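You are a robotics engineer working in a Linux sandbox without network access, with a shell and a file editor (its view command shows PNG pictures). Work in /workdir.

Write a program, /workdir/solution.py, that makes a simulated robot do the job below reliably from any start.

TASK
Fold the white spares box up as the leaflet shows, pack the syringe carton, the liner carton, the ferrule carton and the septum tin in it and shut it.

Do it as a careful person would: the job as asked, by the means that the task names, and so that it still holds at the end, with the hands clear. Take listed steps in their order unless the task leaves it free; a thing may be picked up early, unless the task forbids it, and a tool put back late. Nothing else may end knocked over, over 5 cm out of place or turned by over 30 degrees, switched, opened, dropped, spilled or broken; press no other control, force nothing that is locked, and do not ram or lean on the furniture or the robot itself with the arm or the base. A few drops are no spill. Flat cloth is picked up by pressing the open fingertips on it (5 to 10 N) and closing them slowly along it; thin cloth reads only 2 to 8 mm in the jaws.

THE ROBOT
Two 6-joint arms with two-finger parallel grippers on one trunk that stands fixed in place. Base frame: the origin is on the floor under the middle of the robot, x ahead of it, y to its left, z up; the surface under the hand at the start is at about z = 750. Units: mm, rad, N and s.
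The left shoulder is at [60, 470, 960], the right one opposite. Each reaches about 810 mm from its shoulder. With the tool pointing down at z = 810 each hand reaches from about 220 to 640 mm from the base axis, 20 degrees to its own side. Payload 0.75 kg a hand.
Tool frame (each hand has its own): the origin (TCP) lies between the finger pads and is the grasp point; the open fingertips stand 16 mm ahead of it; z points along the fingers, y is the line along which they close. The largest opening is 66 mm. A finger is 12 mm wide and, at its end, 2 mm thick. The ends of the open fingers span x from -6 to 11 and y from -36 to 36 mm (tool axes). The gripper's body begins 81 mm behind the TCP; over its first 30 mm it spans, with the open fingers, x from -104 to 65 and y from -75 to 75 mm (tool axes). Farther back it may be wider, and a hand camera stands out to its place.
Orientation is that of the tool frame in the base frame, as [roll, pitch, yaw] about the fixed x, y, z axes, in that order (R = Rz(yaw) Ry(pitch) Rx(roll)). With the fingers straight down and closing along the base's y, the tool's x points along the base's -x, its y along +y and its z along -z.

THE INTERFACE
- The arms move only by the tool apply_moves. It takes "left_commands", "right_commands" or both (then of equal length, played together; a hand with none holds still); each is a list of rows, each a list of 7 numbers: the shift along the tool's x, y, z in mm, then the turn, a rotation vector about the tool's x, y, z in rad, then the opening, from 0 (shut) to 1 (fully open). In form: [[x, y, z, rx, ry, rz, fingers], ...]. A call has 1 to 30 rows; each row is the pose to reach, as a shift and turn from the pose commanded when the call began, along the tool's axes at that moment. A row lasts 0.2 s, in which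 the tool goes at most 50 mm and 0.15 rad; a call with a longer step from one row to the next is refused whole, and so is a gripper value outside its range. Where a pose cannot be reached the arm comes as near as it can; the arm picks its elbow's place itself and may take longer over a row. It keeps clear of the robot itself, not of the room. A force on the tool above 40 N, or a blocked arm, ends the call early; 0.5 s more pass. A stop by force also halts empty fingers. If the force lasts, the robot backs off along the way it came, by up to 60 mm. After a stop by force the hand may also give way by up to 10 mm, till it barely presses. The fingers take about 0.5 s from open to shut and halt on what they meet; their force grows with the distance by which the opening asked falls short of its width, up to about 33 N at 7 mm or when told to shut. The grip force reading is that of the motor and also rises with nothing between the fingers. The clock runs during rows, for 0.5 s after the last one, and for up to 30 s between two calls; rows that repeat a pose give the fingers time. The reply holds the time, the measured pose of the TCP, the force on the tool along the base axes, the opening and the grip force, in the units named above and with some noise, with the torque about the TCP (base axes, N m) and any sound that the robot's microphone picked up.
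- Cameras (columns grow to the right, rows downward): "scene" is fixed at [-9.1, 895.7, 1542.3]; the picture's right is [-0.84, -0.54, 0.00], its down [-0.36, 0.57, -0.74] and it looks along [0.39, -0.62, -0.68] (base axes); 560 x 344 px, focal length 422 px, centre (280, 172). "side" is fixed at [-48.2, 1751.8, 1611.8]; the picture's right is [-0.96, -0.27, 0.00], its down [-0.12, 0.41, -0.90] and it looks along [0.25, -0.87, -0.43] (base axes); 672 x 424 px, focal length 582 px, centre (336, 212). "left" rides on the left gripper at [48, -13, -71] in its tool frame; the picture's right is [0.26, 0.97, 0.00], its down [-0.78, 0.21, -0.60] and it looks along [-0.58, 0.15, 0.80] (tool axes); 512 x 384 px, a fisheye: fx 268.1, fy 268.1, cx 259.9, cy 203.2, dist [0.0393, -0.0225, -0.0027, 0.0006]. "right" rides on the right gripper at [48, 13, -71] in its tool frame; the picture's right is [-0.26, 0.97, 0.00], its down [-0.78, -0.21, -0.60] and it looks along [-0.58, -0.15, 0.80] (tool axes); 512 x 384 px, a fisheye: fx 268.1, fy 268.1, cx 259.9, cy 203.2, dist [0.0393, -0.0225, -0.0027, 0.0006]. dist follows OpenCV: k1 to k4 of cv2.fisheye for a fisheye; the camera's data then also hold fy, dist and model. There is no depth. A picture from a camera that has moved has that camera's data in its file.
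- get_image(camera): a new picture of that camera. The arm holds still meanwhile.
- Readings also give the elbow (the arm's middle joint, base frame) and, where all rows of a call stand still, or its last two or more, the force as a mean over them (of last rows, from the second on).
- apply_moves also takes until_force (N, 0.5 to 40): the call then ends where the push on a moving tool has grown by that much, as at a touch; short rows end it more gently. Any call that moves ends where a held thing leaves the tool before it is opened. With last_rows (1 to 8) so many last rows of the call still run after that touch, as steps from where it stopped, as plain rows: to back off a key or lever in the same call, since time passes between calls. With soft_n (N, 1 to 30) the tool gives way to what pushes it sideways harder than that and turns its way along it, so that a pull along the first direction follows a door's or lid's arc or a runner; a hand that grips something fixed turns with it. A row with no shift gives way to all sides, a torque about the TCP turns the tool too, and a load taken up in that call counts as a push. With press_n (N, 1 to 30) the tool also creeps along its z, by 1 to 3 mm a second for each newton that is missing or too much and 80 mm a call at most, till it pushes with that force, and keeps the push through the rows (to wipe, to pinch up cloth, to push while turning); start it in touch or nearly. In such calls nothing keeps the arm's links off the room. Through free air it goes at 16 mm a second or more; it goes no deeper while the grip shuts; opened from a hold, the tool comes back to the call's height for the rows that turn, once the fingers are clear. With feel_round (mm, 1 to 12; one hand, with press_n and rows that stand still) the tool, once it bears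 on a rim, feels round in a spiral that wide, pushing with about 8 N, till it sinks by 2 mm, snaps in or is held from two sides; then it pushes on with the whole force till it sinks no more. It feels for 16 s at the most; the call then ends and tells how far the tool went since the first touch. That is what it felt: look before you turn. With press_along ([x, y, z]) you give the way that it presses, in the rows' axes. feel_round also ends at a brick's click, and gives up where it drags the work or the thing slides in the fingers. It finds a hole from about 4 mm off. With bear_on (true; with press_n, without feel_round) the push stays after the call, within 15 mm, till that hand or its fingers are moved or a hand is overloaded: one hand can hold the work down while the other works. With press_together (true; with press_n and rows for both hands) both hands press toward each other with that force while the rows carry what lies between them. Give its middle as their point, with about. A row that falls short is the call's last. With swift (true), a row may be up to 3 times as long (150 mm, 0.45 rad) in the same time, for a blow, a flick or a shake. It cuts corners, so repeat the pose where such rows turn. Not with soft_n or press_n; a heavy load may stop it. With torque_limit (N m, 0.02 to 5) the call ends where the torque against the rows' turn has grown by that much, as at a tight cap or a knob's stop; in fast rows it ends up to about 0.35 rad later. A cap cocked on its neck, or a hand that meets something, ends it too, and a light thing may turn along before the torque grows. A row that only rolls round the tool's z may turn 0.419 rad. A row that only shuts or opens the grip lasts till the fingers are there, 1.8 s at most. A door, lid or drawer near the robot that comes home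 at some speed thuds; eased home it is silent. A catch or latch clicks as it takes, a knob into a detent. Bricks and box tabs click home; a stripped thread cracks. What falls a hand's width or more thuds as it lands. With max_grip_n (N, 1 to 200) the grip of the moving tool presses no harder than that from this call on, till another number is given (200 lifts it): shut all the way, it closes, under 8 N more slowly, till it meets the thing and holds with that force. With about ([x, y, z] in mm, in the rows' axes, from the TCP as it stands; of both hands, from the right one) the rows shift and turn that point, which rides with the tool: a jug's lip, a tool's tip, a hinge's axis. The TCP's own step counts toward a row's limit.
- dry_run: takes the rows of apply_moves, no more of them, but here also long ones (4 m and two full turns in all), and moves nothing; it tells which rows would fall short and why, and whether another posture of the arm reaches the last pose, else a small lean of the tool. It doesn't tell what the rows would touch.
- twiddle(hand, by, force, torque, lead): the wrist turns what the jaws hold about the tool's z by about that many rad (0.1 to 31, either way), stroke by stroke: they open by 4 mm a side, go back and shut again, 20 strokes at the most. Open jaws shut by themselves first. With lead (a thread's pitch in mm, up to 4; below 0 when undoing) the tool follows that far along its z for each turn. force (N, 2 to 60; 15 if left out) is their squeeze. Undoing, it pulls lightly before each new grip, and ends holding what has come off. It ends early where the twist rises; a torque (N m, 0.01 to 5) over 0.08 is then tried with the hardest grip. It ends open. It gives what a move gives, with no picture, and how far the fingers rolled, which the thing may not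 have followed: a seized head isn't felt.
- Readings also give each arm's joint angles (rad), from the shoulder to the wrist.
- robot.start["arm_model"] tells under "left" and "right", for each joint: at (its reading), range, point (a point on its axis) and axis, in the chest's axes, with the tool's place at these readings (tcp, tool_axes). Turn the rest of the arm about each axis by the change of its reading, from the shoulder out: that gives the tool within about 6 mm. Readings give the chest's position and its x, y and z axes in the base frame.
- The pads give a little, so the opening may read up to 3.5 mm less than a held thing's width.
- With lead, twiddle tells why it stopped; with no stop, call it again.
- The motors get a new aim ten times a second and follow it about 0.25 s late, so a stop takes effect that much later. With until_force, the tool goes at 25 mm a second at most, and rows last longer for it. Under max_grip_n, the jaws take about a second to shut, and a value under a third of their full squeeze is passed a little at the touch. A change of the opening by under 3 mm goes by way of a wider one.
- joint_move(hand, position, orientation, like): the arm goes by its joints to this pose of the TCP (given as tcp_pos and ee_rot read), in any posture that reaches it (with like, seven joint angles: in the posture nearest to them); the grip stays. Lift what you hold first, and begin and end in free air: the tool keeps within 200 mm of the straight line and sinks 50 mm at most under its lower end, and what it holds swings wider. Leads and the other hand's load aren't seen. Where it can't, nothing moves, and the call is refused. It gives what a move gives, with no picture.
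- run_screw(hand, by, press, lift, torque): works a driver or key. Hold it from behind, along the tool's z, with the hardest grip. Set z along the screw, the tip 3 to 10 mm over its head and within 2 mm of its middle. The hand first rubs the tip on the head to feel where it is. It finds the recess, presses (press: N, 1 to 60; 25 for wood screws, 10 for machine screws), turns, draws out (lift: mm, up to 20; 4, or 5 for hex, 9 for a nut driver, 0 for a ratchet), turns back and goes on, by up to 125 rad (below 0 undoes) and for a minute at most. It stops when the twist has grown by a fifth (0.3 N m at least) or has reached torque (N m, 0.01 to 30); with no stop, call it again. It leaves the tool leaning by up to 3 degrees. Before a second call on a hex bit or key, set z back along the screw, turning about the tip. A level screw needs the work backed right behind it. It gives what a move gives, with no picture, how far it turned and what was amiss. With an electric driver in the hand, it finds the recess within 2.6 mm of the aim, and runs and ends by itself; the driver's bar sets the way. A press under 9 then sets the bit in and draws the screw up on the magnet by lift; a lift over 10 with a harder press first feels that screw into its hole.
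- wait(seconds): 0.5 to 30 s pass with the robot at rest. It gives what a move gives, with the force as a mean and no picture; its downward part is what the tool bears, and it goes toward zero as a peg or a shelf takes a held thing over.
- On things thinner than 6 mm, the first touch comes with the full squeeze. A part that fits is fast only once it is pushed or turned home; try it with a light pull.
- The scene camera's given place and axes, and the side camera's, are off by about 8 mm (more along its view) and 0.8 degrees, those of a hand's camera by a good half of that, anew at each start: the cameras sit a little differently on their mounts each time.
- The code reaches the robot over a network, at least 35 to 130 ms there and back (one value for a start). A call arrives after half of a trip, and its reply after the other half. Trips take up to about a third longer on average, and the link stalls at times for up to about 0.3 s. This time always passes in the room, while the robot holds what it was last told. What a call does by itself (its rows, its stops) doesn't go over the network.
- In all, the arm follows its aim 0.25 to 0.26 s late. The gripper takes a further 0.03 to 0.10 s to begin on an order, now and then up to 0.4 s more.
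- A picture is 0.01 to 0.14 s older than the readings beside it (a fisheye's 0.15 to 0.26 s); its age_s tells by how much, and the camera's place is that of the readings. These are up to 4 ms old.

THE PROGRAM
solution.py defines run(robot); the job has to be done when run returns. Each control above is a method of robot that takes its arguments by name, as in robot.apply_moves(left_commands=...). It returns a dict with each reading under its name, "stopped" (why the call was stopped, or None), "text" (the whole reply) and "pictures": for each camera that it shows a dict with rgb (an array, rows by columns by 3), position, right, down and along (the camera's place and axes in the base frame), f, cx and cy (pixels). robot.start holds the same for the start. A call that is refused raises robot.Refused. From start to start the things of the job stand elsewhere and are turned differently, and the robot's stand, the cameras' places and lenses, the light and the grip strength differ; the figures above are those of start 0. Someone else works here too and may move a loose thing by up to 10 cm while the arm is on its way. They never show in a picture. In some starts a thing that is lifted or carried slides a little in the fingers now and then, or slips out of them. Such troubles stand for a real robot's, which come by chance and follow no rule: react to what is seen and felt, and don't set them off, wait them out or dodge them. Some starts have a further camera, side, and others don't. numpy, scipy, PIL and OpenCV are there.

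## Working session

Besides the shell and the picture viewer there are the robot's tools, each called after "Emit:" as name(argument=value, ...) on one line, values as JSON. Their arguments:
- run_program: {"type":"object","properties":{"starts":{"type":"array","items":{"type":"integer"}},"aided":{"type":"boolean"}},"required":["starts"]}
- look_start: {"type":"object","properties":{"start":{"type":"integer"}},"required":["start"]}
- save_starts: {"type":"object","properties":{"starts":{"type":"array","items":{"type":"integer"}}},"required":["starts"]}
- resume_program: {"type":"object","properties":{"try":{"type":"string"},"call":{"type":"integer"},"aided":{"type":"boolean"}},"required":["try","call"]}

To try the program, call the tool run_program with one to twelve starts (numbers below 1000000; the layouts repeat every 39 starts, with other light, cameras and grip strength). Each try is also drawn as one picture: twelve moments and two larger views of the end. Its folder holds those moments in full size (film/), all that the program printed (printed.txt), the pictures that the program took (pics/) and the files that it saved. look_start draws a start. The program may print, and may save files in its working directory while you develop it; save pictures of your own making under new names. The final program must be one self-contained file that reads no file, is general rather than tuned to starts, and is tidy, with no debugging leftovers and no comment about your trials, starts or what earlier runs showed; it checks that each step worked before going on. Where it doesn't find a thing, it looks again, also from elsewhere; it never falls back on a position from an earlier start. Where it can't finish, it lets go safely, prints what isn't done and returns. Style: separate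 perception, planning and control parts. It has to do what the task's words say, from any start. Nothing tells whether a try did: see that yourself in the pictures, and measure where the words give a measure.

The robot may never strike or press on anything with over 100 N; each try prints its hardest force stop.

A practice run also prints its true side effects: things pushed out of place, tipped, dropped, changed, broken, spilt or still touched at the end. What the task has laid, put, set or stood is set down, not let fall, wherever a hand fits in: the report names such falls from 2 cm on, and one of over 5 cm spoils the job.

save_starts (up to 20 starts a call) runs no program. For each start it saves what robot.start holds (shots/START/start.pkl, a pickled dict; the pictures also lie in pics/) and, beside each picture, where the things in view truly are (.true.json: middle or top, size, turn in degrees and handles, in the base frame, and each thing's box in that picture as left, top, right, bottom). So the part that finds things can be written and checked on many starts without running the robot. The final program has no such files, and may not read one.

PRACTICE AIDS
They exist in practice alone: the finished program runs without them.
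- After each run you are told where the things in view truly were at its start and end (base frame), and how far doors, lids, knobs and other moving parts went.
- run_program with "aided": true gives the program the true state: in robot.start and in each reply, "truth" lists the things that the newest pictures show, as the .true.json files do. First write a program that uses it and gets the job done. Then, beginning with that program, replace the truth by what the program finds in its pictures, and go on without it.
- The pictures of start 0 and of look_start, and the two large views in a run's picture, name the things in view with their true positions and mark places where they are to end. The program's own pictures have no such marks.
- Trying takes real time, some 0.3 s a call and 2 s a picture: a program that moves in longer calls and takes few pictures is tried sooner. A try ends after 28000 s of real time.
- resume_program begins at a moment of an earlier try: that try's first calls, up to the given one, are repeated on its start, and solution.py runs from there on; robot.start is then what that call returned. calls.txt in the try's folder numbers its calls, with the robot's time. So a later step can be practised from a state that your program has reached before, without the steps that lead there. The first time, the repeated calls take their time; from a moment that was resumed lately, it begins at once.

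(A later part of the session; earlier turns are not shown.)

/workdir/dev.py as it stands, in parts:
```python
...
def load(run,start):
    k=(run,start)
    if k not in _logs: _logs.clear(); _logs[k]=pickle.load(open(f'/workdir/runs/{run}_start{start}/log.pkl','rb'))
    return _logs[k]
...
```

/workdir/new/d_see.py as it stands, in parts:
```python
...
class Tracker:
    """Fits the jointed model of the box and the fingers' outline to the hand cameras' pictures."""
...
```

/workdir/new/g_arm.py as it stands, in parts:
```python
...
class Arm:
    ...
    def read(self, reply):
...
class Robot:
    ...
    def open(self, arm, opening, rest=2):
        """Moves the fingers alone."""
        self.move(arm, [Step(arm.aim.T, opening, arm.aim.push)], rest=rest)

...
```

```bash
cd /workdir; python3 dev.py 080 3 245 254 259 2>&1 | tail -5; cat dev.py
```

```text
             ~~~~^^^^^^^^^^^^^^^^^^^^^^^^^^^^^^^^^^^^^
  File "/workdir/dev.py", line 16, in case
    tr=Tracker({s:Chain(st,s) for s in ('left','right')}); tr.belief.x,tr.belief.P=d['x'].copy(),d['P'].copy(); r=log[n-first+1][2]
                                                                                                                  ~~~^^^^^^^^^^^
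IndexError: list index out of range
import sys,pickle,json,glob,time
for f in sorted(glob.glob('/workdir/new/[a-y]_*.py')): exec(open(f).read())
from PIL import Image
np.set_printoptions(suppress=True,linewidth=200)
_logs={}
def load(run,start):
    k=(run,start)
    if k not in _logs: _logs.clear(); _logs[k]=pickle.load(open(f'/workdir/runs/{run}_start{start}/log.pkl','rb'))
    return _logs[k]
def case(run,start,n):
    log=load(run,start); d=pickle.load(open(f'/workdir/runs/{run}_start{start}/see_{n}.pkl','rb')); st=log[0][2]
    ns=sorted(int(f.split('see_')[1][:-4]) for f in glob.glob(f'/workdir/runs/{run}_start{start}/see_*.pkl')); gi=[r for k,a,r in log if k=='get_image']
    off=n-next(i for i,(k,a,r) in enumerate(log) if k=='get_image' and np.allclose(0,0)) if False else 0
    first=int(open(f'/workdir/runs/{run}_start{start}/more.txt').read().split('\n')[1].split()[0]) if 'arm_model' not in st else 1
    if 'arm_model' not in st: st=pickle.load(open(f'/workdir/shots/{start%39}/start.pkl','rb')); first=int(next(l for l in open(f'/workdir/runs/{run}_start{start}/more.txt') if l[0].isdigit()).split()[0])
    tr=Tracker({s:Chain(st,s) for s in ('left','right')}); tr.belief.x,tr.belief.P=d['x'].copy(),d['P'].copy(); r=log[n-first+1][2]
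    return tr,View(r['pictures'][d['side']]),d,r
def draw(tr,v,side,near,k=1.5):
    im=cv2.resize(v.rgb,None,fx=k,fy=k,interpolation=cv2.INTER_CUBIC); P=lambda p:((np.asarray(p)+.5)*k-.5).round().astype(np.int32)
    line,normal,width,zoom,J=tr._predict(v,side,tr._joints(v,side,near),tr.belief.x); image=EdgeImage(v)
    off,resp=image.respond(line,normal,width,6); o,h=best_peaks(off,resp,np.full(len(line),1.5),0.018); clear=v.sample(image.clear,line).min(1)>.99
    for l,oo,hh,c in zip(line,o,h,clear):
        if c: cv2.polylines(im,[P(l[3:-3])],False,(0,200,0) if hh>0 and abs(oo)<2 else (255,0,0))
    return im
def sheet(ims,n,path='/workdir/v/a.png'):
    h=max(i.shape[0] for i in ims);w=max(i.shape[1] for i in ims)
    W=np.zeros((h*(-(-len(ims)//n)),w*n,3),np.uint8)
    for k,i in enumerate(ims):W[k//n*h:k//n*h+i.shape[0],k%n*w:k%n*w+i.shape[1]]=i
    Image.fromarray(W).save(path)
if __name__=='__main__':
    ims=[]
    for n in sys.argv[3:]:
        tr,v,d,r=case(sys.argv[1],int(sys.argv[2]),int(n)); ok=tr.see_box(v,d['side'],d['near'],d['guesses']); print(n,ok,np.round(tr.quality,2),tr.floor()[:2,3].round())
        ims.append(draw(tr,v,d['side'],d['near'],1.5 if len(sys.argv)<8 else 1))
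    sheet(ims,2 if len(ims)<5 else 3)
```

View /workdir/v/a.png

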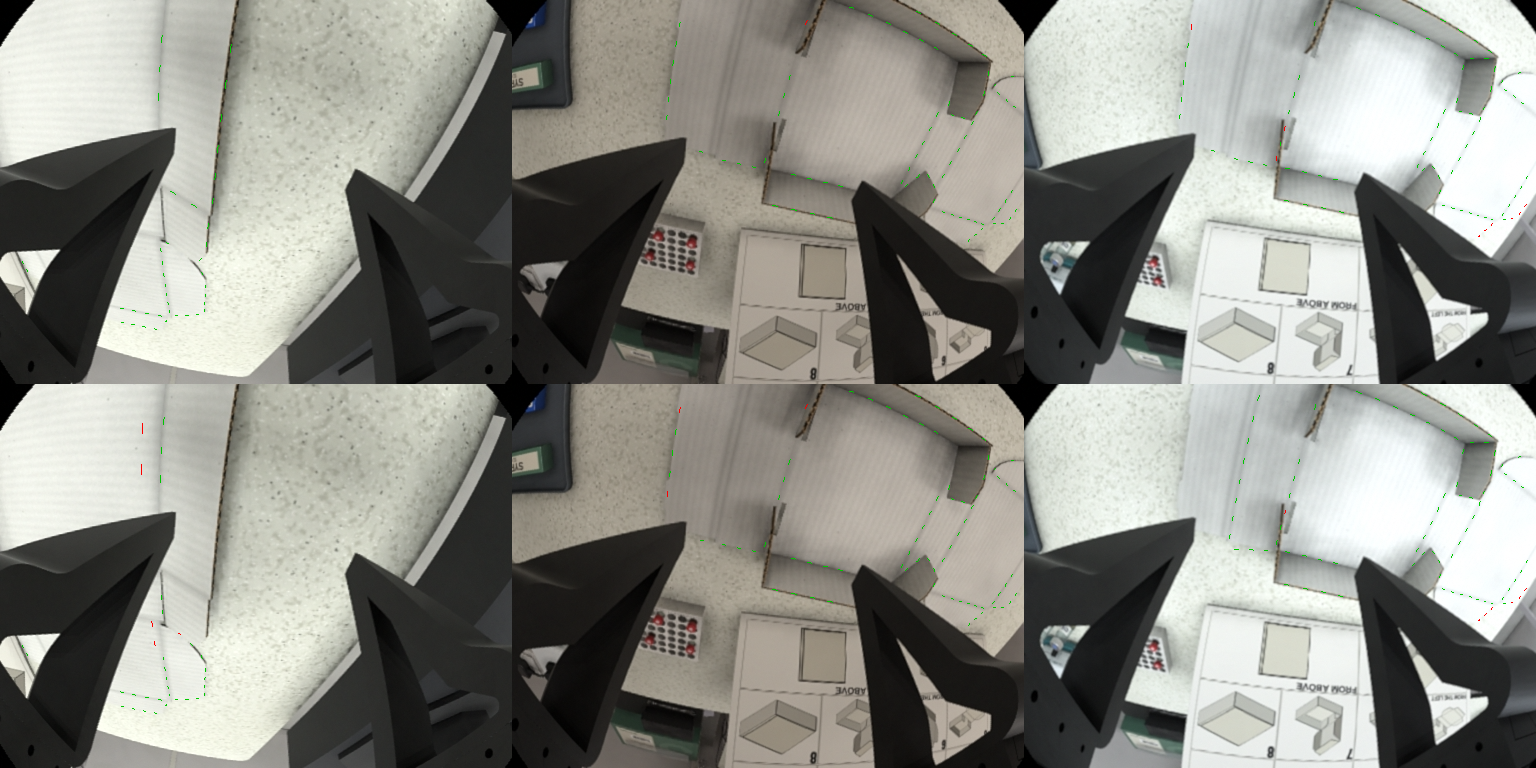

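```bash
cd /workdir; python3 - <<'E'
s=open('dev.py').read()
a=s.index("    ns=sorted("); b=s.index("    tr=Tracker(")
s=s[:a]+"    first=int(next(l for l in open(f'/workdir/runs/{run}_start{start}/more.txt') if l[0].isdigit()).split()[0]) if st['clock']>1 else 1\n"+s[b:]
open('dev.py','w').write(s)
E
python3 dev.py 080 3 245 254 257 259 2>&1 | tail -5; ls exp; grep -n -i -A22 "def scoop" exp/*.py | head -90
```

```text
245 True [26.23  0.85] [378. 236.]
254 True [28.07  0.88] [363. 234.]
257 True [33.57  0.93] [363. 235.]
259 True [21.11  0.81] [363. 235.]
e1.py
e10.py
e11.py
e12.py
e13.py
e14.py
e15.py
e16.py
e17.py
e18.py
e19.py
e2.py
e20.py
e21.py
e22.py
e23.py
e24.py
e25.py
e26.py
e27.py
e28.py
e29.py
e3.py
e30.py
e31.py
e32.py
e33.py
e34.py
e35.py
e36.py
e37.py
e38.py
e39.py
e4.py
e40.py
e41.py
e42.py
e43.py
e44.py
e45.py
e46.py
e47.py
e5.py
e6.py
e7.py
e8.py
e9.py
lib.py
lib_old.py
m46.py
exp/lib.py:136:def scoop(R, B, N=6, into=5, up=14, tau=-48, XR=-20, fwd=2):
exp/lib.py-137-    Rt = R.right; a = vec(0, -sin(tau), -cos(tau)); c = vec(0, -cos(tau), sin(tau))
exp/lib.py-138-    def rt(x, z, N=0, tau=tau): return Step(B @ tool_pose(FW(vec(x, XR, z)), (0, -sin(tau), -cos(tau)), (0, -cos(tau), sin(tau)), flip=-1), 0.5, N)
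exp/lib.py-139-    z0 = -CARD / 2 + 2.4 * sin(-tau); E = 109.8 + 1.6
exp/lib.py-140-    R.travel(Rt, [rt(E + 12, 25), rt(E + 9, 8)], speed=80); R.move(Rt, [rt(E + 9, z0, N)], speed=25, rest=1); OUT.append(rsay(R, Rt, B))
exp/lib.py-141-    R.move(Rt, [rt(E - into, z0, N)], speed=25, rest=1); OUT.append(rsay(R, Rt, B))
exp/lib.py-142-    R.move(Rt, [rt(E - into - fwd, z0 + up)], speed=20, rest=1); OUT.append(rsay(R, Rt, B) + fstr(R)[:14]); flush(N, into)
exp/lib.py-143-    return rt
exp/lib.py-144-def drag(R, x, y, yaw, at=(0, 0), N=14):
exp/lib.py-145-    L = R.left; A = R.tracker.floor(); B = flat_pose(x, y, A[2, 3], yaw); g = grip((*at, CARD), -Z, Y)
exp/lib.py-146-    R.swing(L, Step(pose(None, 80 * Z) @ A @ g, 66)); R.travel(L, [Step(pose(None, 7 * Z) @ A @ g)])
exp/lib.py-147-    R.move(L, [Step(A @ g, 66, N)], speed=25, rest=1); OUT.append(f"F{fz(R):.0f}"); hold = inv(A) @ L.pose; aim = B
exp/lib.py-148-    for k in range(3):
exp/lib.py-149-        R.move(L, [Step(aim @ g, 66, N)], speed=50, turn=15, rest=1); now = L.pose @ inv(hold); OUT.append(f"F{fz(R):.0f} {now[:2, 3].round()} {yaw_of(now):.0f}")
exp/lib.py-150-        d = B[:2, 3] - now[:2, 3]; e = wrap(yaw - yaw_of(now))
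exp/lib.py-151-        if np.linalg.norm(d) < 4 and abs(e) < 1.5: break
exp/lib.py-152-        aim = flat_pose(*(aim[:2, 3] + d), A[2, 3], yaw_of(aim) + e)
exp/lib.py-153-    R.move(L, [Step(flat_pose(*now[:2, 3], A[2, 3], yaw_of(now)) @ g, 66, N / 2), Step(pose(None, 80 * Z) @ flat_pose(*now[:2, 3], A[2, 3], yaw_of(now)) @ g)]); flush('drag', x, y, yaw, tr_str(R.robot))
exp/lib.py-154-def best_flip(R, name, along=0):
exp/lib.py-155-    return max((1, -1), key=lambda f: R.left.ease([Crease(R.tracker.floor(), name, f, along).step((15 - t * .7, 0, t * .4), t) for t in range(-5, 51, 5)]))
exp/lib.py-156-def rpin(R, p=(0, -165, CARD), tilt=30, N=16, w=50):
exp/lib.py-157-    Rt = R.right; B = R.tracker.floor(); a = vec(0, sin(tilt), -cos(tilt))
exp/lib.py-158-    flip = flip_for(Rt, lambda f: [Step(B @ tool_pose(p, a, X, flip=f))])
--
exp/lib_old.py:136:def scoop(R, B, N=6, into=5, up=14, tau=-48, XR=-20, fwd=2):
exp/lib_old.py-137-    Rt = R.right; a = vec(0, -sin(tau), -cos(tau)); c = vec(0, -cos(tau), sin(tau))
exp/lib_old.py-138-    def rt(x, z, N=0, tau=tau): return Step(B @ tool_pose(FW(vec(x, XR, z)), (0, -sin(tau), -cos(tau)), (0, -cos(tau), sin(tau)), flip=-1), 0.5, N)
exp/lib_old.py-139-    z0 = -CARD / 2 + 2.4 * sin(-tau); E = 109.8 + 1.6
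exp/lib_old.py-140-    R.travel(Rt, [rt(E + 12, 25), rt(E + 9, 8)], speed=80); R.move(Rt, [rt(E + 9, z0, N)], speed=25, rest=1); OUT.append(rsay(R, Rt, B))
exp/lib_old.py-141-    R.move(Rt, [rt(E - into, z0, N)], speed=25, rest=1); OUT.append(rsay(R, Rt, B))
exp/lib_old.py-142-    R.move(Rt, [rt(E - into - fwd, z0 + up)], speed=20, rest=1); OUT.append(rsay(R, Rt, B) + fstr(R)[:14]); flush(N, into)
exp/lib_old.py-143-    return rt
exp/lib_old.py-144-def drag(R, x, y, yaw, at=(0, 0), N=14):
exp/lib_old.py-145-    L = R.left; A = R.tracker.floor(); B = flat_pose(x, y, A[2, 3], yaw); g = grip((*at, CARD), -Z, Y)
exp/lib_old.py-146-    R.swing(L, Step(pose(None, 80 * Z) @ A @ g, 66)); R.travel(L, [Step(pose(None, 7 * Z) @ A @ g)])
exp/lib_old.py-147-    R.move(L, [Step(A @ g, 66, N)], speed=25, rest=1); OUT.append(f"F{fz(R):.0f}"); hold = inv(A) @ L.pose; aim = B
exp/lib_old.py-148-    for k in range(3):
exp/lib_old.py-149-        R.move(L, [Step(aim @ g, 66, N)], speed=50, turn=15, rest=1); now = L.pose @ inv(hold); OUT.append(f"F{fz(R):.0f} {now[:2, 3].round()} {yaw_of(now):.0f}")
exp/lib_old.py-150-        d = B[:2, 3] - now[:2, 3]; e = wrap(yaw - yaw_of(now))
exp/lib_old.py-151-        if np.linalg.norm(d) < 4 and abs(e) < 1.5: break
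exp/lib_old.py-152-        aim = flat_pose(*(aim[:2, 3] + d), A[2, 3], yaw_of(aim) + e)
exp/lib_old.py-153-    R.move(L, [Step(flat_pose(*now[:2, 3], A[2, 3], yaw_of(now)) @ g, 66, N / 2), Step(pose(None, 80 * Z) @ flat_pose(*now[:2, 3], A[2, 3], yaw_of(now)) @ g)]); flush('drag', x, y, yaw, tr_str(R.robot))
exp/lib_old.py-154-def best_flip(R, name, along=0):
exp/lib_old.py-155-    return max((1, -1), key=lambda f: R.left.ease([Crease(R.tracker.floor(), name, f, along).step((15 - t * .7, 0, t * .4), t) for t in range(-5, 51, 5)]))
exp/lib_old.py-156-def rpin(R, p=(0, -165, CARD), tilt=30, N=16, w=50):
exp/lib_old.py-157-    Rt = R.right; B = R.tracker.floor(); a = vec(0, sin(tilt), -cos(tilt))
exp/lib_old.py-158-    flip = flip_for(Rt, lambda f: [Step(B @ tool_pose(p, a, X, flip=f))])
```

View /workdir/v/a.png

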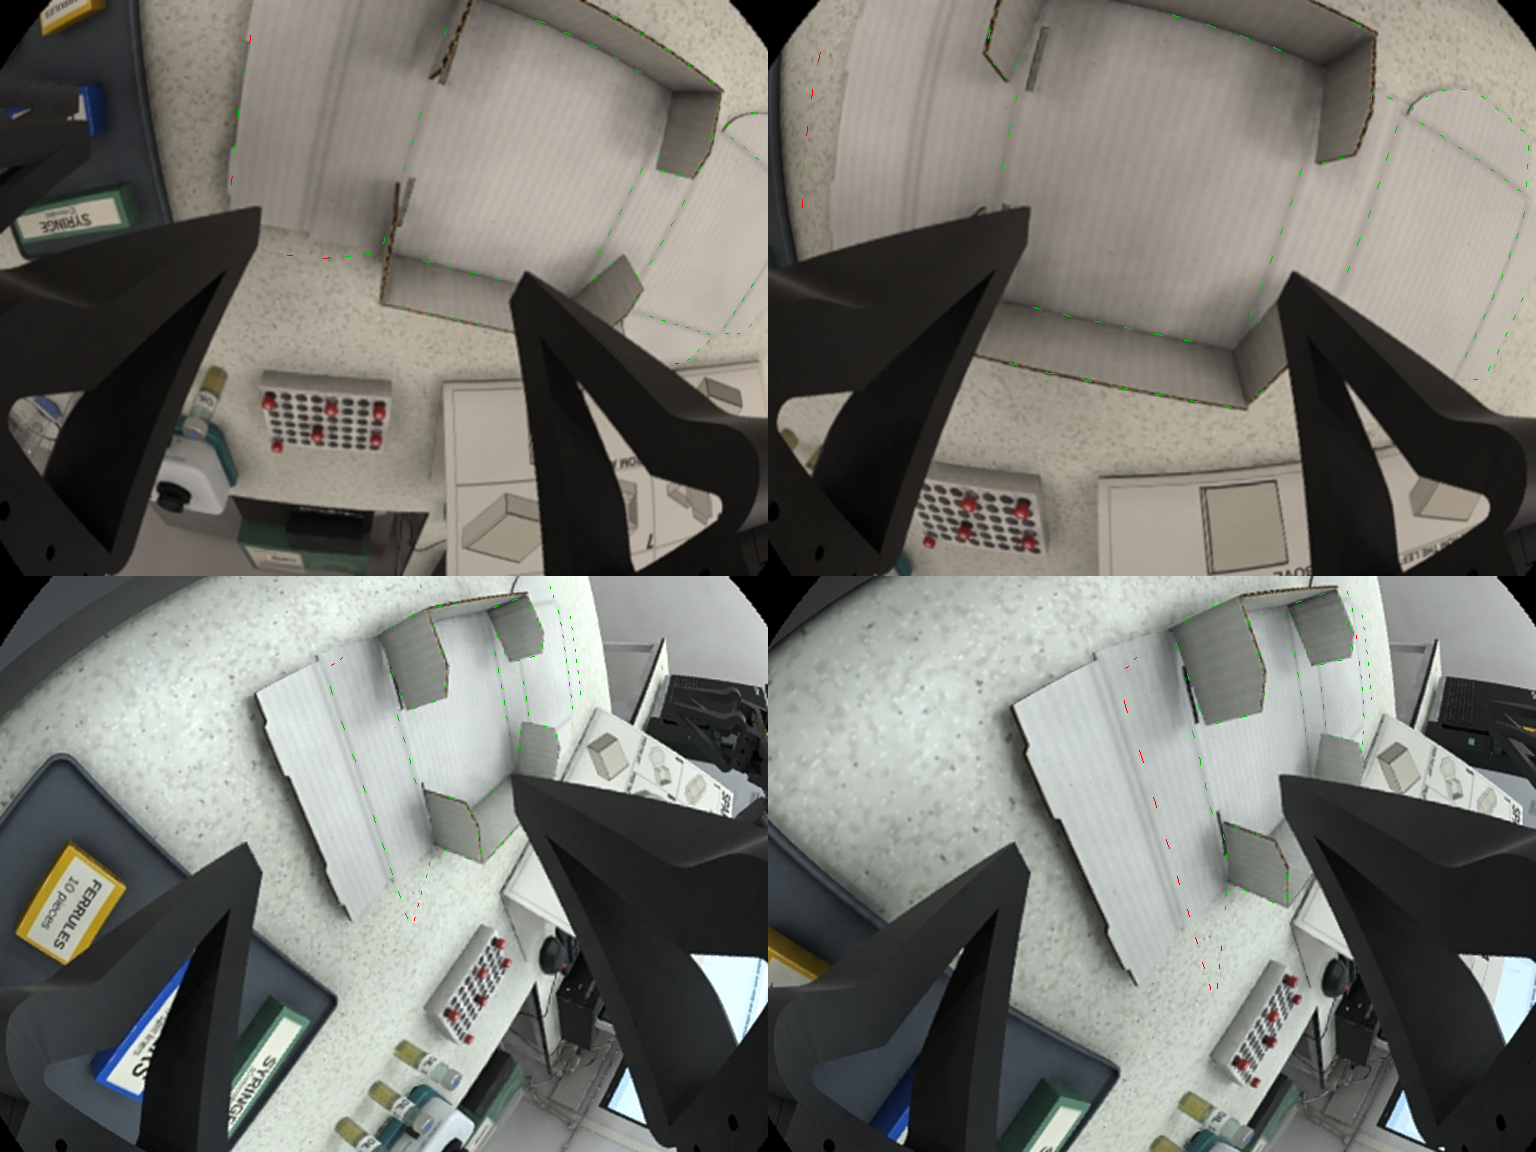

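```bash
cd /workdir; sed -n '/^class EdgeImage/,/^class Belief/p' new/d_see.py | head -120; sed -n '/^class Tracker/,$p' new/d_see.py
```

```text
class EdgeImage:
    """Responses of a picture to dark lines and plain edges, across given pieces of line."""

    STEP = 0.5

    def __init__(self, view):
        self.view = view
        rgb = view.rgb.astype(np.float32)
        self.log = np.log(rgb + 8)
        bright = np.percentile(rgb.max(2), 85)
        dark = ndimage.binary_opening(rgb.max(2) < 0.36 * bright, iterations=3)
        covered = dark.astype(np.uint8)
        for mask in colour_masks(view).values():
            for px in blobs(mask):
                cv2.fillConvexPoly(covered, cv2.convexHull(px.astype(np.int32)), 1)
        clear = ~ndimage.binary_dilation(covered, iterations=4)
        self.burnt = ndimage.uniform_filter((rgb.min(2) > 243).astype(np.float32), 7)
        clear[:3], clear[-3:], clear[:, :3], clear[:, -3:] = False, False, False, False
        self.clear = clear.astype(np.float32)

    def respond(self, line, normal, width, reach):
        """line: pixels along each piece. Gives the offsets and the response at each of them."""
        pad = 20
        offsets = np.arange(-np.ceil(reach / self.STEP) - pad, np.ceil(reach / self.STEP) + pad + 1) * self.STEP
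        px = line[:, :, None, :] + offsets[None, None, :, None] * normal[:, None, None, :]
        strips = self.view.sample(self.log, px)
        profile = 0.5 * (strips.mean(1) + np.median(strips, 1))
        grey = profile.mean(2)
        tint = profile - grey[..., None]
        response = np.zeros(grey.shape)
        scale = np.where(width > 0, np.clip(np.round(0.8 * width) / 2, 1.0, 4.0), 0.0)
        for s in np.unique(scale):
            k, sigma = scale == s, max(s, 1.0) / self.STEP
            if s > 0:
                response[k] = 2.5 * sigma**2 * ndimage.gaussian_filter1d(grey[k], sigma, 1, order=2)
            else:
                slope, hue = (ndimage.gaussian_filter1d(v[k], sigma, 1, order=1) for v in (grey, tint))
                response[k] = 2.0 * sigma * np.sqrt(slope**2 + 4 * (hue**2).sum(2))
        response *= self.view.sample(self.clear, px).min(1) > 0.99
        return offsets[pad:-pad], response[:, pad:-pad]

    def by_direction(self, count=12):
        """For lines of each direction, how much more than usual the picture shows one near each pixel."""
        grey = cv2.GaussianBlur(self.log.mean(2), (0, 0), 1.2)
        gx, gy = (cv2.Sobel(grey, -1, *order) / 8 for order in ((1, 0), (0, 1)))
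        maps = []
        for angle in np.arange(count) * 180 / count:
            stroke = np.zeros((15, 15), np.float32)
            cv2.line(stroke, *[(round(7 + s * cos(angle)), round(7 + s * sin(angle))) for s in (-7, 7)], 1.0)
            across, along = np.float32(cos(angle)) * gy - np.float32(sin(angle)) * gx, np.float32(cos(angle)) * gx + np.float32(sin(angle)) * gy
            line = np.abs(cv2.filter2D(across, -1, stroke / stroke.sum())) - cv2.filter2D(np.abs(along), -1, stroke / stroke.sum())
            line = cv2.GaussianBlur(cv2.dilate(np.sqrt(np.clip(line / 0.02, 0, 1)) * self.clear, np.ones((5, 5))), (0, 0), 1.5)
            maps.append((line - line[self.clear > 0].mean() - 0.1) * self.clear)
        return np.array(maps)


def best_peaks(offsets, response, spread, floor):
    """For each row the likeliest peak, given how far from zero it may lie: offset and height."""
    left, here, right = response[:, :-2], response[:, 1:-1], response[:, 2:]
    peak = (here > left) & (here >= right) & (here > floor) & (left > 0) & (right > 0)
    score = peak * np.sqrt(np.clip(here, 0, 8 * floor)) * np.exp(-0.5 * (offsets[1:-1] / spread[:, None])**2)
    rows, k = np.arange(len(score)), score.argmax(1)
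    a, b, c = left[rows, k], here[rows, k], right[rows, k]
    fine = 0.5 * (a - c) / np.minimum(a - 2 * b + c, -1e-9)
    found = score[rows, k] > 0.01 * np.sqrt(floor)
    return np.where(found, offsets[k + 1] + fine * (offsets[1] - offsets[0]), 0.0), b * found


Fit = collections.namedtuple("Fit", "score share x P")


class Tracker:
    """Fits the jointed model of the box and the fingers' outline to the hand cameras' pictures."""

    PLAY = [0.3, 0.3, 0.3, 0.002, 0.002, 0.002]

    def __init__(self, chains):
        self.belief = Belief()
        self.eyes = {side: HandEye(self.belief, chain, side) for side, chain in chains.items()}
        self.belief.add("play", self.PLAY)
        self.belief.add("box", [1, 1, 1, 1, 1, 1])
        self.belief.add("folds", np.full(len(HINGES), 1e-3))
        self.marks = Marks()
        self.quality = (0.0, 0.0)

    # ---- state

    def floor(self, x=None):
        b = (self.belief.x if x is None else x)[self.belief.at["box"]]
        return pose(_rz(b[5]), b[:3] + Z * TABLE_Z) @ from_six(vec(0, 0, 0, b[3], b[4], 0))

    def angles(self, x=None):
        return dict(zip(HINGES, np.degrees((self.belief.x if x is None else x)[self.belief.at["folds"]])))

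    def poses(self, x=None):
        return panel_poses(self.floor(x), self.angles(x))

    def place_box(self, x, y, yaw, mm, deg):
        self.belief.reset("box", [x, y, 0, 0, 0, np.radians(yaw)], [mm, mm, 0.7, 1e-3, 1e-3, np.radians(deg)])

    def box_may_move(self, mm, deg):
        self.belief.loosen("box", [mm, mm, 0, 0, 0, np.radians(deg)])
        self.belief.loosen("folds", np.where(np.abs(self.belief["folds"]) > 0.1, np.radians(deg / 2), 0.0))

    def camera(self, view, side, near):
        """The true pose of the hand camera that took a picture."""
        return self.eyes[side].camera(self._joints(view, side, near), self.belief.x)[1]

    def expect(self, hinge, angle, spread):
        i = self.belief.at["folds"][HINGES.index(hinge)]
        self.belief.x[i] = np.radians(angle)
        self.belief.P[i, :] = self.belief.P[:, i] = 0
        self.belief.P[i, i] = np.radians(spread)**2

    # ---- measurements

    def _joints(self, view, side, near):
        eye = self.eyes[side]
        return eye.chain.inverse(view.T @ inv(eye.mount), near)

class Tracker:
    """Fits the jointed model of the box and the fingers' outline to the hand cameras' pictures."""

    PLAY = [0.3, 0.3, 0.3, 0.002, 0.002, 0.002]

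    def __init__(self, chains):
        self.belief = Belief()
        self.eyes = {side: HandEye(self.belief, chain, side) for side, chain in chains.items()}
        self.belief.add("play", self.PLAY)
        self.belief.add("box", [1, 1, 1, 1, 1, 1])
        self.belief.add("folds", np.full(len(HINGES), 1e-3))
        self.marks = Marks()
        self.quality = (0.0, 0.0)

    # ---- state

    def floor(self, x=None):
        b = (self.belief.x if x is None else x)[self.belief.at["box"]]
        return pose(_rz(b[5]), b[:3] + Z * TABLE_Z) @ from_six(vec(0, 0, 0, b[3], b[4], 0))

    def angles(self, x=None):
        return dict(zip(HINGES, np.degrees((self.belief.x if x is None else x)[self.belief.at["folds"]])))

    def poses(self, x=None):
        return panel_poses(self.floor(x), self.angles(x))

    def place_box(self, x, y, yaw, mm, deg):
        self.belief.reset("box", [x, y, 0, 0, 0, np.radians(yaw)], [mm, mm, 0.7, 1e-3, 1e-3, np.radians(deg)])

    def box_may_move(self, mm, deg):
        self.belief.loosen("box", [mm, mm, 0, 0, 0, np.radians(deg)])
        self.belief.loosen("folds", np.where(np.abs(self.belief["folds"]) > 0.1, np.radians(deg / 2), 0.0))

    def camera(self, view, side, near):
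        """The true pose of the hand camera that took a picture."""
        return self.eyes[side].camera(self._joints(view, side, near), self.belief.x)[1]

    def expect(self, hinge, angle, spread):
        i = self.belief.at["folds"][HINGES.index(hinge)]
        self.belief.x[i] = np.radians(angle)
        self.belief.P[i, :] = self.belief.P[:, i] = 0
        self.belief.P[i, i] = np.radians(spread)**2

    # ---- measurements

    def _joints(self, view, side, near):
        eye = self.eyes[side]
        return eye.chain.inverse(view.T @ inv(eye.mount), near)

    def _slopes(self, view, camera, points, normal):
        """Change of each point's pixel, along its normal, for a twist of the point (n x 6)."""
        base = view.project(points, camera)
        g = np.stack([((view.project(points + 0.01 * e, camera) - base) * normal).sum(1) for e in (X, Y, Z)], 1) / 0.01
        return np.c_[g, np.cross(points, g)]

    def _predict(self, view, side, q, x):
        """The pieces in sight: pixels along them, normals, dark widths, pixels per mm and the Jacobian."""
        eye, at, m = self.eyes[side], self.belief.at, self.marks
        camera, poses = eye.camera(q, x)[1], self.poses(x)
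        a, b, width, visible = m.seen_from(poses, camera[:3, 3])
        line = view.project(a[:, None] + (b - a)[:, None] * np.linspace(0.03, 0.97, 9)[None, :, None], camera)
        along = line[:, -1] - line[:, 0]
        length = np.linalg.norm(along, axis=1) + 1e-9
        normal = np.c_[-along[:, 1], along[:, 0]] / length[:, None]
        centre = line[:, 4]
        visible &= (length > 6) & (line.min((1, 2)) > 0) & (centre[:, 0] < view.width) & (centre[:, 1] < view.height)
        slopes = self._slopes(view, camera, (a + b) / 2, normal)
        zoom = np.linalg.norm(slopes[:, :3], axis=1)
        apart = centre[None] - centre[:, None]
        across, lengthwise = (np.abs((apart * v[:, None]).sum(2)) for v in (normal, along / length[:, None]))
        rival = (np.abs(normal @ normal.T) > 0.95) & (lengthwise < 0.55 * length[:, None]) & visible[None]
        rival &= across < np.maximum(3.5, 1.6 * width * zoom)[:, None]
        np.fill_diagonal(rival, False)
        visible &= ~rival.any(1)
        J = np.zeros((len(a), len(x)))
        for block, twists in eye.twists(q, x).items():
            J[:, at[block]] = -slopes @ twists
        box = own_twists(poses["floor"])
        box[:3, :3] = np.eye(3)
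        J[:, at["box"]] = slopes @ box
        for k, name in enumerate(HINGES):
            axis, point = poses[name][:3, :3] @ PANELS[name].axis, apply(poses[name], PANELS[name].hinge)
            J[:, at["folds"][k]] = m.carried[:, k] * (slopes @ np.r_[np.cross(point, axis), axis])
        k = np.flatnonzero(visible)
        return line[k], normal[k], width[k] * zoom[k], zoom[k], J[k]

    def _fit(self, image, side, q):
        """Fits the belief to a picture; gives a score and the share of the expected edges that were found."""
        belief, view = self.belief, image.view
        x, P = belief.x.copy(), belief.P
        for doubt in (1, 0.6, 0.35, 0.2, 0.1, 0.04, 0):
            line, normal, width, zoom, J = self._predict(view, side, q, x)
            clear = view.sample(image.clear, line).min(1) > 0.99 if len(line) else np.zeros(0, bool)
            if clear.sum() < 8:
                return 0.0, 0.0
            noise = np.hypot(np.where(width > 0, 0.5, 0.7), 0.45 * zoom)
            before, now = (np.sqrt(((J @ C) * J).sum(1)) for C in (belief.P, P))
            spread = np.minimum(np.sqrt((doubt * before)**2 + now**2 + noise**2), 20)
            offsets, response = image.respond(line, normal, width, 3 * spread.max())
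            offset, height = best_peaks(offsets, response, 1.3 * spread, 0.018)
            ok = clear & (height > 0)
            reach = 2.5 * np.hypot(noise, 0.4 * doubt * before)
            trust = noise * np.sqrt(1 + 0.03 / np.maximum(height, 1e-3)) * (1 + 2 * doubt)
            x, P, weight = belief.solve(x, J[ok], offset[ok], trust[ok], reach[ok])
        belief.x, belief.P = x, P
        evidence = (weight * np.sqrt(np.minimum(height[ok] / 0.08, 1))).sum()
        found = np.zeros(len(ok), bool)
        found[ok] = weight > 0.5
        expected = max((found | (clear & (view.sample(image.burnt, line).mean(1) < 0.5))).sum(), 8)
        return evidence - 0.4 * expected, found.sum() / expected

    def _search(self, image, side, q, count=6):
        """The likeliest places (x, y, yaw) of a box that has been pushed away, with its folds as they were."""
        view, camera = image.view, self.eyes[side].camera(q, self.belief.x)[1]
        floor, angles, strength = self.floor(), self.angles(), image.by_direction()
        steps = np.arange(-130, 131, 5.0)
        shifts = np.dstack(np.meshgrid(steps, steps, indexing="ij") + (np.zeros((len(steps),) * 2),))
        turns, scores = np.arange(-30, 31, 3.0), []
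        for turn in turns:
            poses = panel_poses(turn_about(floor[:3, 3], Z, turn) @ floor, angles)
            a, b, _, visible = self.marks.seen_from(poses, camera[:3, 3])
            a, b = (view.project(e[visible, None, None] + shifts, camera) for e in (a, b))
            d, middle = b - a, np.round((a + b) / 2).astype(int)
            direction = np.round(np.arctan2(d[..., 1], d[..., 0]) / np.pi * len(strength)).astype(int) % len(strength)
            scores.append(strength[direction, middle[..., 1].clip(0, view.height - 1), middle[..., 0].clip(0, view.width - 1)].sum(0))
        scores = np.array(scores)
        peaks = np.argwhere(scores == ndimage.maximum_filter(scores, 3))
        peaks = peaks[np.argsort(-scores[tuple(peaks.T)])[:count]]
        return [(*(floor[:2, 3] + shifts[i, j, :2]), yaw_of(floor) + turns[k]) for k, i, j in peaks]

    def see_box(self, view, side, near, guesses=({},)):
        """Takes in one picture of the box, trying each guess of some folds' angles; those far from the expected ones
        need better proof. If none fits well, it tries other errors of the wrist and other places of the box.
        Tells whether the box was found; if not, the belief stays as it was."""
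        belief, expected = self.belief, self.angles()
        belief.reset("play", 0.0, self.PLAY)
        image, q, before = EdgeImage(view), self._joints(view, side, near), (belief.x, belief.P)
        wrist = belief.at[side + " joints"][3:6]

        def surprise(guess):
            return min(sum(abs(angle - expected[hinge]) for hinge, angle in guess.items()) / 16, 4.0)

        def assume(guess):
            belief.x, belief.P = before[0].copy(), before[1].copy()
            for hinge, angle in guess.items():
                self.expect(hinge, angle, 5.0)

        def attempt(guess, place=None, wrist_error=0.0):
            assume(guess)
            belief.x[wrist] += wrist_error
            if place:
                self.place_box(*place, 3.0, 1.5)
            score, share = self._fit(image, side, q)
            return Fit(score - surprise(guess), share, belief.x, belief.P)

        def best_of(fits):
            return max(fits, key=lambda fit: fit.score)

        def place_of(fit):
            return (*self.floor(fit.x)[:2, 3], yaw_of(self.floor(fit.x)))

        likeliest, unsure_of_wrist = min(guesses, key=surprise), np.diag(belief.P)[wrist].min() > 0.03**2
        best = best_of(attempt(guess) for guess in guesses)
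        if best.share < 0.8 and unsure_of_wrist:
            best = best_of([best] + [attempt(likeliest, None, e) for e in itertools.product((-0.05, 0, 0.05), repeat=3)])
        if best.share < 0.78:
            assume(likeliest)
            moved = best_of(attempt(likeliest, place) for place in self._search(image, side, q))
            moved = best_of(attempt(guess, place_of(moved)) for guess in guesses)
            best = moved if moved.score > best.score + 1.5 else best
        self.quality = best[:2]
        found = best.share >= 0.62 and best.score > 1
        belief.x, belief.P = (best.x, best.P) if found else before
        return found

    def see_fingers(self, view, side, opening):
        """Finds how the camera sits on its mount from the outline of the open fingers."""
        belief, eye = self.belief, self.eyes[side]
        at = belief.at[side + " mount"]
        grey = view.rgb.astype(np.float32).mean(2)
        x, P, good = belief.x.copy(), belief.P, 0
        for spread in (9, 5, 2.5, 1.2, 0.8):
            camera = eye.mount @ from_six(x[at])
            ends, centres = [], []
            for s in (-1, 1):
                corners = finger_corners(opening, s)
                seen = apply(inv(camera), corners)
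                hull = cv2.convexHull((seen[:, :2] / seen[:, 2:]).astype(np.float32), returnPoints=False).ravel()
                for i, j in zip(hull, np.roll(hull, 1)):
                    if abs(i - j) == 4 or (abs(i - j) == 2 and max(i, j) < 4):
                        for t in np.linspace(0.1, 0.9, 6) if abs(i - j) == 4 else (0.3, 0.5, 0.7):
                            ends.append([corners[i] + (corners[j] - corners[i]) * (t + d) for d in (-0.03, 0, 0.03)])
                            centres.append(corners.mean(0))
            ends = np.array(ends)
            line = view.project(ends, camera)
            normal = (line[:, 2] - line[:, 0]) @ [[0, 1], [-1, 0]]
            normal *= (np.sign(((line[:, 1] - view.project(centres, camera)) * normal).sum(1))
                       / np.linalg.norm(normal, axis=1))[:, None]
            offsets = np.arange(-3 * spread - 3, 3 * spread + 3.1, 0.25)
            profile = view.sample(grey, line[:, :, None] + offsets[None, None, :, None] * normal[:, None, None]).mean(1)
            response = ndimage.gaussian_filter1d(profile, 3, 1, order=1) * (np.roll(profile, 10, 1) < 75)
            offset, height = best_peaks(offsets, response, np.full(len(line), 1.5 * spread), 3.0)
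            ok = height > 0
            J = np.zeros((len(line), len(x)))
            J[:, at] = -self._slopes(view, camera, ends[:, 1], normal) @ own_twists(camera)
            x, P, weight = belief.solve(x, J[ok], offset[ok], np.full(ok.sum(), 0.3 + 0.1 * spread), 1.2 * spread)
            good = (weight > 0.6).sum() / len(line)
        if good > 0.7:
            belief.x, belief.P = x, P
        return good > 0.7

    def find_blank(self, view, side, near):
        """Searches a picture for the creases of the flat blank; gives how clearly they stand out."""
        camera = self.camera(view, side, near)
        cell, corner = 2.0, vec(0, -300)
        grid = np.stack(np.meshgrid(np.arange(420), np.arange(580), indexing="ij"), -1) * cell + corner
        px = view.project(np.dstack([grid, np.full(grid.shape[:2], TABLE_Z + CARD)]), camera)
        image = EdgeImage(view)
        grey, clear = view.sample(image.log.mean(2), px), view.sample(image.clear, px) > 0.99
        rough = ndimage.uniform_filter(np.abs(grey - ndimage.gaussian_filter(grey, 3)), 11)
        best = (-np.inf,)
        pieces = [(a[:2], b[:2]) for a, b, c in zip(self.marks.a, self.marks.b, self.marks.crease) if c]
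        for yaw in np.arange(-45, 60, 1.5):
            turn = rot(Z, yaw)[:2, :2]
            level = cv2.getRotationMatrix2D((290, 210), -yaw, 1.0)
            score = 0
            g, ok = (cv2.warpAffine(v.astype(np.float32), level, (580, 420), borderValue=0) for v in (grey, clear & (rough < 0.06)))
            for axis in (0, 1):
                sigma = [5.0, 5.0]
                sigma[axis] = 1.5
                ridge = np.clip(ndimage.gaussian_filter(g, sigma, order=[2 * (axis == 0), 2 * (axis == 1)]), -0.006, 0.006)
                ridge = ndimage.maximum_filter1d(ridge * ndimage.minimum_filter(ok > 0.99, 7), 3, axis)
                template = np.zeros((151, 341), np.float32)
                for a, b in pieces:
                    if abs(a[axis] - b[axis]) < 1:
                        cv2.line(template, *[tuple(np.round(e[::-1] / cell + (170, 75)).astype(int)) for e in (a, b)], 1.0)
                score = score + cv2.filter2D(ridge.astype(np.float32), -1, template, borderType=cv2.BORDER_CONSTANT)
            i, j = np.unravel_index(score.argmax(), score.shape)
            place = corner + cell * (vec(210, 290) + turn @ (vec(i, j) - (210, 290)))
            best = max(best, (float(score[i, j]), *place, yaw))
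        self.place_box(*best[1:], 4.0, 1.5)
        return best[0]
```

```bash
cd /workdir; cat new/c_model.py | sed -n 5,91p; grep -ln "scoop(" exp/e*.py; grep -l "^6 5" runs/*/more.txt runs/*/printed.txt 2>/dev/null | head
```

```text
# =====================================================================================

TABLE_Z = 750.0
CARD = 2.9          # thickness of the card


class Panel:
    def __init__(self, parent, outline, hinge=None, outward=None):
        """The outline is convex; the hinge is a point of the crease, outward leads away from it."""
        self.parent = parent
        self.outline = np.array(outline, float)
        if cv2.contourArea(self.outline.astype(np.float32), True) < 0:
            self.outline = self.outline[::-1]
        sides = np.roll(self.outline, -1, 0) - self.outline
        self.normals = np.c_[sides[:, 1], -sides[:, 0]] / np.linalg.norm(sides, axis=1)[:, None]
        self.offsets = (self.normals * self.outline).sum(1)
        if parent:
            self.hinge, self.outward = vec(*hinge, CARD / 2), vec(*outward, 0)
            self.axis = np.cross(self.outward, Z)
            self.length = float((self.outline @ outward).max() - np.dot(hinge, outward))

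    def outside(self, xy):
        """How far points of the panel's plane lie beyond its outline."""
        return (xy @ self.normals.T - self.offsets).max(-1)


def _blank():
    def across(*half):
        return list(half) + [(-x, y) for x, y in reversed(half)]

    panels = {"floor": Panel(None, across((91.5, -81.5), (91.5, 81.5))),
              "front": Panel("floor", across((92.5, -134.7), (92.5, -81.5)), (0, -81.5), (0, -1)),
              "top": Panel("front", across((89, -141.5), (89, -134.7)), (0, -134.7), (0, -1)),
              "inner": Panel("top", across((85.5, -191.3), (88.5, -141.5)), (0, -141.5), (0, -1)),
              "back": Panel("floor", across((92, 81.5), (92, 135)), (0, 81.5), (0, 1)),
              "lid": Panel("back", across((87.5, 135), (87.5, 288)), (0, 135), (0, 1)),
              "flap": Panel("lid", across((83.5, 288), (71.5, 333.5)), (0, 288), (0, 1))}
    ear = [(95, 78), (142.5, 78), (142, 121.5), (133, 137.7), (95, 137.7)]
    wing = [(87.5, 142.3), (101, 146.7), (112, 156.7), (124, 173.3), (132.5, 191.7), (132.5, 265.7), (87.5, 282)]
    for s, tag in ((-1, "l"), (1, "r")):
        side = [(s * x, y) for x, y in ((91.5, -78), (144.7, -78), (144.7, 78), (91.5, 78))]
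        panels["side_" + tag] = Panel("floor", side, (s * 91.5, 0), (s, 0))
        for e, end in ((-1, "f"), (1, "b")):
            panels["ear_" + tag + end] = Panel("side_" + tag, [(s * x, e * y) for x, y in ear], (s * 118, e * 78), (0, e))
        panels["wing_" + tag] = Panel("lid", [(s * x, y) for x, y in wing], (s * 87.5, 212), (s, 0))
    return panels


PANELS = _blank()
NAMES = list(PANELS)
HINGES = NAMES[1:]


def carried_by(hinge, name):
    while name and name != hinge:
        name = PANELS[name].parent
    return name == hinge


def panel_poses(floor, angles):
    """Pose of every panel's flat coordinates, from the floor's pose and the folds' angles."""
    poses = {"floor": floor}
    for name in HINGES:
        p = PANELS[name]
        poses[name] = poses[p.parent] @ turn_about(p.hinge, p.axis, angles.get(name, 0.0))
    return poses


def finger_corners(opening, side):
    """Corners of the last 30 mm of a finger in the tool's frame; side is the sign of its y."""
    half = opening / 2
    return np.array([(x, side * (half + y), TIP) for x in (-2.2, 7.45) for y in (0, 2.4)]
                    + [(x, side * (half + y), TIP - 30) for x in (-12.75, 13.75) for y in (2.85, 14.6)])


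class Thing:
    """A thing to pack: its size, its colour and its slot on the box's floor."""

    def __init__(self, name, size, hue, saturation, slot, is_round=False):
        self.name, self.size, self.slot, self.is_round = name, size, slot, is_round
        self.hue, self.saturation = hue, saturation


THINGS = [Thing("syringe carton", (135, 30, 20), 143, 0.22, (0, -35)),
          Thing("liner carton", (92, 36, 18), 224, 0.5, (-24, 9)),
          Thing("ferrule carton", (50, 36, 18), 46, 0.5, (-22, 49)),
          Thing("septum tin", (44, 44, 20), 2, 0.42, (51, 24), is_round=True)]
exp/e35.py
exp/e36.py
exp/e37.py
```

```bash
cd /workdir; python3 - <<'E'
import pickle,numpy as np
np.set_printoptions(suppress=True,linewidth=200,precision=2)
log=pickle.load(open('runs/080_start3/log.pkl','rb'))
for n in range(234,242):
    k,a,r=log[n-217]
    rows=a.get('right_commands')
    print(n,k,len(rows) if rows else '',np.array(rows[-1]) if rows else '',r['right_tcp_pos'],r['right_wrist_force'],r['right_wrist_torque'],r['right_joint angles'],'L',r['left_wrist_force'])
E
cat exp/e37.py | head -40; grep -l "scoop\|^6 5\|6 5 " runs/0[4-7]*/printed.txt | head
```

```text
234 apply_moves   [334.0, 16.8, 851.1] [-3.4, -6.0, 4.5] [0.08, 0.11, 0.18] [0.948, 0.524, 0.0, 1.801, 1.491, 0.312, -0.201] L [1.6, 4.3, 20.6]
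235 apply_moves 6 [  2.07 -26.3   57.17   0.     0.    -0.     0.85] [337.9, 40.6, 793.0] [-3.1, -8.1, 6.2] [0.09, 0.13, 0.24] [0.974, 0.709, 0.0, 1.695, 1.742, 0.297, -0.449] L [0.3, 4.1, 21.7]
236 apply_moves 4 [  1.6  -10.81   6.84   0.01   0.01   0.     0.85] [337.1, 40.5, 785.0] [-7.5, -11.0, 9.7] [-0.32, -0.07, -0.18] [0.974, 0.726, 0.0, 1.693, 1.792, 0.304, -0.51] L [-0.1, 3.8, 21.2]
237 apply_moves 5 [-0.66 10.22 11.91  0.   -0.01 -0.    0.85] [342.1, 52.0, 785.5] [-10.9, -26.4, 18.8] [-0.45, 0.53, 0.24] [0.981, 0.752, 0.0, 1.632, 1.677, 0.284, -0.377] L [-0.4, 3.8, 18.8]
238 apply_moves 5 [ -3.26  40.33 -21.61  -0.05  -0.01  -0.01   0.85] [343.1, 52.9, 787.1] [-0.6, -7.8, -6.2] [-0.16, 0.11, 0.11] [0.983, 0.749, 0.0, 1.616, 1.557, 0.276, -0.253] L [-0.8, 5.0, 21.9]
239 apply_moves 10 [ 4.62 77.57 10.09  0.02  0.02  0.01  0.85] [351.9, 121.1, 874.7] [-9.3, -15.2, 1.8] [0.2, -0.14, -0.19] [1.037, 0.747, 0.0, 1.279, 0.703, 0.391, 0.679] L [-6.8, 7.0, 20.6]
240 wait   [351.9, 122.0, 875.4] [-7.7, -12.7, 2.4] [0.16, -0.14, -0.18] [1.038, 0.749, 0.0, 1.274, 0.7, 0.393, 0.682] L [-4.7, 6.7, 19.1]
241 apply_moves 6 [ -4.31 -36.26 -22.54  -0.02  -0.02  -0.     0.85] [343.5, 82.9, 841.3] [8.6, 13.2, -7.2] [-0.07, 0.18, 0.27] [1.011, 0.698, 0.0, 1.501, 1.091, 0.307, 0.25] L [-4.9, 6.9, 19.9]
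def experiment(R):
    tr, L, Rt = R.tracker, R.left, R.right
    calibrate(R); t = R.robot.truth['grey picking tray'][1]; T = flat_pose(*t['centre'], t['yaw'])
    top = apply(T, [(a * t['size'][0] / 2, b * t['size'][1] / 2, 0) for a in (-1, 1) for b in (-1, 1)])[:, 1].max()
    drag(R, 395, max(top + 225, 230), yaw_of(tr.floor())); tlook(R, tr.floor() @ grip((0, 0, 130), -Z, Y)); R.travel(L, [Step(pose(None, (40, 120, 40)) @ L.aim.T)])
    rcal(R); rpin(R); save_state(R, 'pin')
    for name, along in (('side_r', 0), ('wing_r', 18), ('flap', 0)):
        flip = flip_for(L, lambda f: [Crease(tr.floor(), name, f, along).step((50, 0, 0), t) for t in (-25, 0, 20)])
        for t, N in ((-6, 6), (-14, 6), (-25, 6), (-14, 12)):
            tlook(R, Crease(tr.floor(), name, flip, along).tool((25, 0, 85), -10)); OUT.pop()
            lscoop(R, name, Crease(tr.floor(), name, flip, along), t, N)
        flush(name, tr_str(R.robot)[:22])
```

```bash
cd /workdir; grep -n "[^l]scoop(" exp/e*.py | cut -c1-220; ls -d runs/0[3-7]* | tr '\n' ' ' | sed 's/runs\///g'; for f in runs/*/printed.txt runs/*/more.txt; do if grep -qE "^[0-9]+ [0-9]+ .*R ?[\[(]" $f 2>/dev/null; then echo $f; fi; done | head -20
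```

```text
exp/e35.py:9:        rt = scoop(R, B, N, into, 10)
exp/e36.py:10:        rt = scoop(R, B, N, into, 10)
030_start0 031_start0 032_start0 033_start0 034_start0 035_start0 036_start0 037_start0 038_start0 039_start0 040_start0 041_start0 042_start0 043_start0 044_start0 045_start0 046_start0 047_start0 048_start0 049_start0 050_start0 051_start0 052_start0 053_start0 054_start0 055_start0 056_start0 057_start0 058_start0 059_start0 060_start0 060_start17 060_start3 060_start5 061_start0 062_start0 062_start21 062_start3 062_start7 063_start39 063_start42 063_start46 064_start0 065_start0 066_start120 066_start124 066_start3 066_start42 066_start46 066_start7 066_start81 066_start85 067_start0 068_start0 069_start0 070_start0 071_start0 072_start0 073_start0 074_start0 075_start0 076_start0 077_start0 078_start0 078_start14 078_start17 078_start21 078_start3 078_start6 079_start0 079_start14 079_start2 079_start21 079_start3 079_start6 
```

```bash
cd /workdir; cat exp/e36.py; for d in runs/060_start3 runs/060_start17 runs/059_start0; do echo == $d; tail -n 14 $d/printed.txt | cut -c1-260; done
```

```text
def experiment(R):
    tr, L, Rt = R.tracker, R.left, R.right
    calibrate(R); t = R.robot.truth['grey picking tray'][1]; T = flat_pose(*t['centre'], t['yaw'])
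    top = apply(T, [(a * t['size'][0] / 2, b * t['size'][1] / 2, 0) for a in (-1, 1) for b in (-1, 1)])[:, 1].max()
    drag(R, 365, max(top + 240, 240), 0, N=20); tlook(R, tr.floor() @ grip((0, 0, 130), -Z, Y)); R.travel(L, [Step(pose(None, (40, 120, 40)) @ L.aim.T)])
    rcal(R); B = tr.floor()
    pin = lambda z, N=0: Step(B @ tool_pose((30, 15, CARD + z), (0, -.25, -1), Y, 20, flip=1), 20, N)
    R.swing(L, pin(90)); R.travel(L, [pin(7)], speed=100); R.move(L, [pin(0, 14)], speed=25, rest=1); save_state(R, 'pin')
    for N, into in ((4, 3), (4, 7), (10, 3), (10, 7), (0, 5)):
        rt = scoop(R, B, N, into, 10)
        R.move(Rt, [rt(135, 10)], speed=60)
== runs/060_start3
== runs/060_start17
== runs/059_start0
    ~~~~^^^
  File "solution.py", line 1206, in rcal
    R.jump(Rt, P((-30, -200, 170), (.2, .45, -.85), X, 1)); R.move(Rt, [Rt.aim], rest=1)
    ~~~~~~^^^^^^^^^^^^^^^^^^^^^^^^^^^^^^^^^^^^^^^^^^^^^^^^
  File "solution.py", line 891, in jump
    arm.command = arm.chain.forward(q)
                  ~~~~~~~~~~~~~~~~~^^^
  File "solution.py", line 185, in forward
    _, wrist, turns = self.frames(q)
                      ~~~~~~~~~~~^^^
  File "solution.py", line 175, in frames
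    a = q * self.sign
        ~~^~~~~~~~~~~
TypeError: unsupported operand type(s) for *: 'NoneType' and 'float'
```

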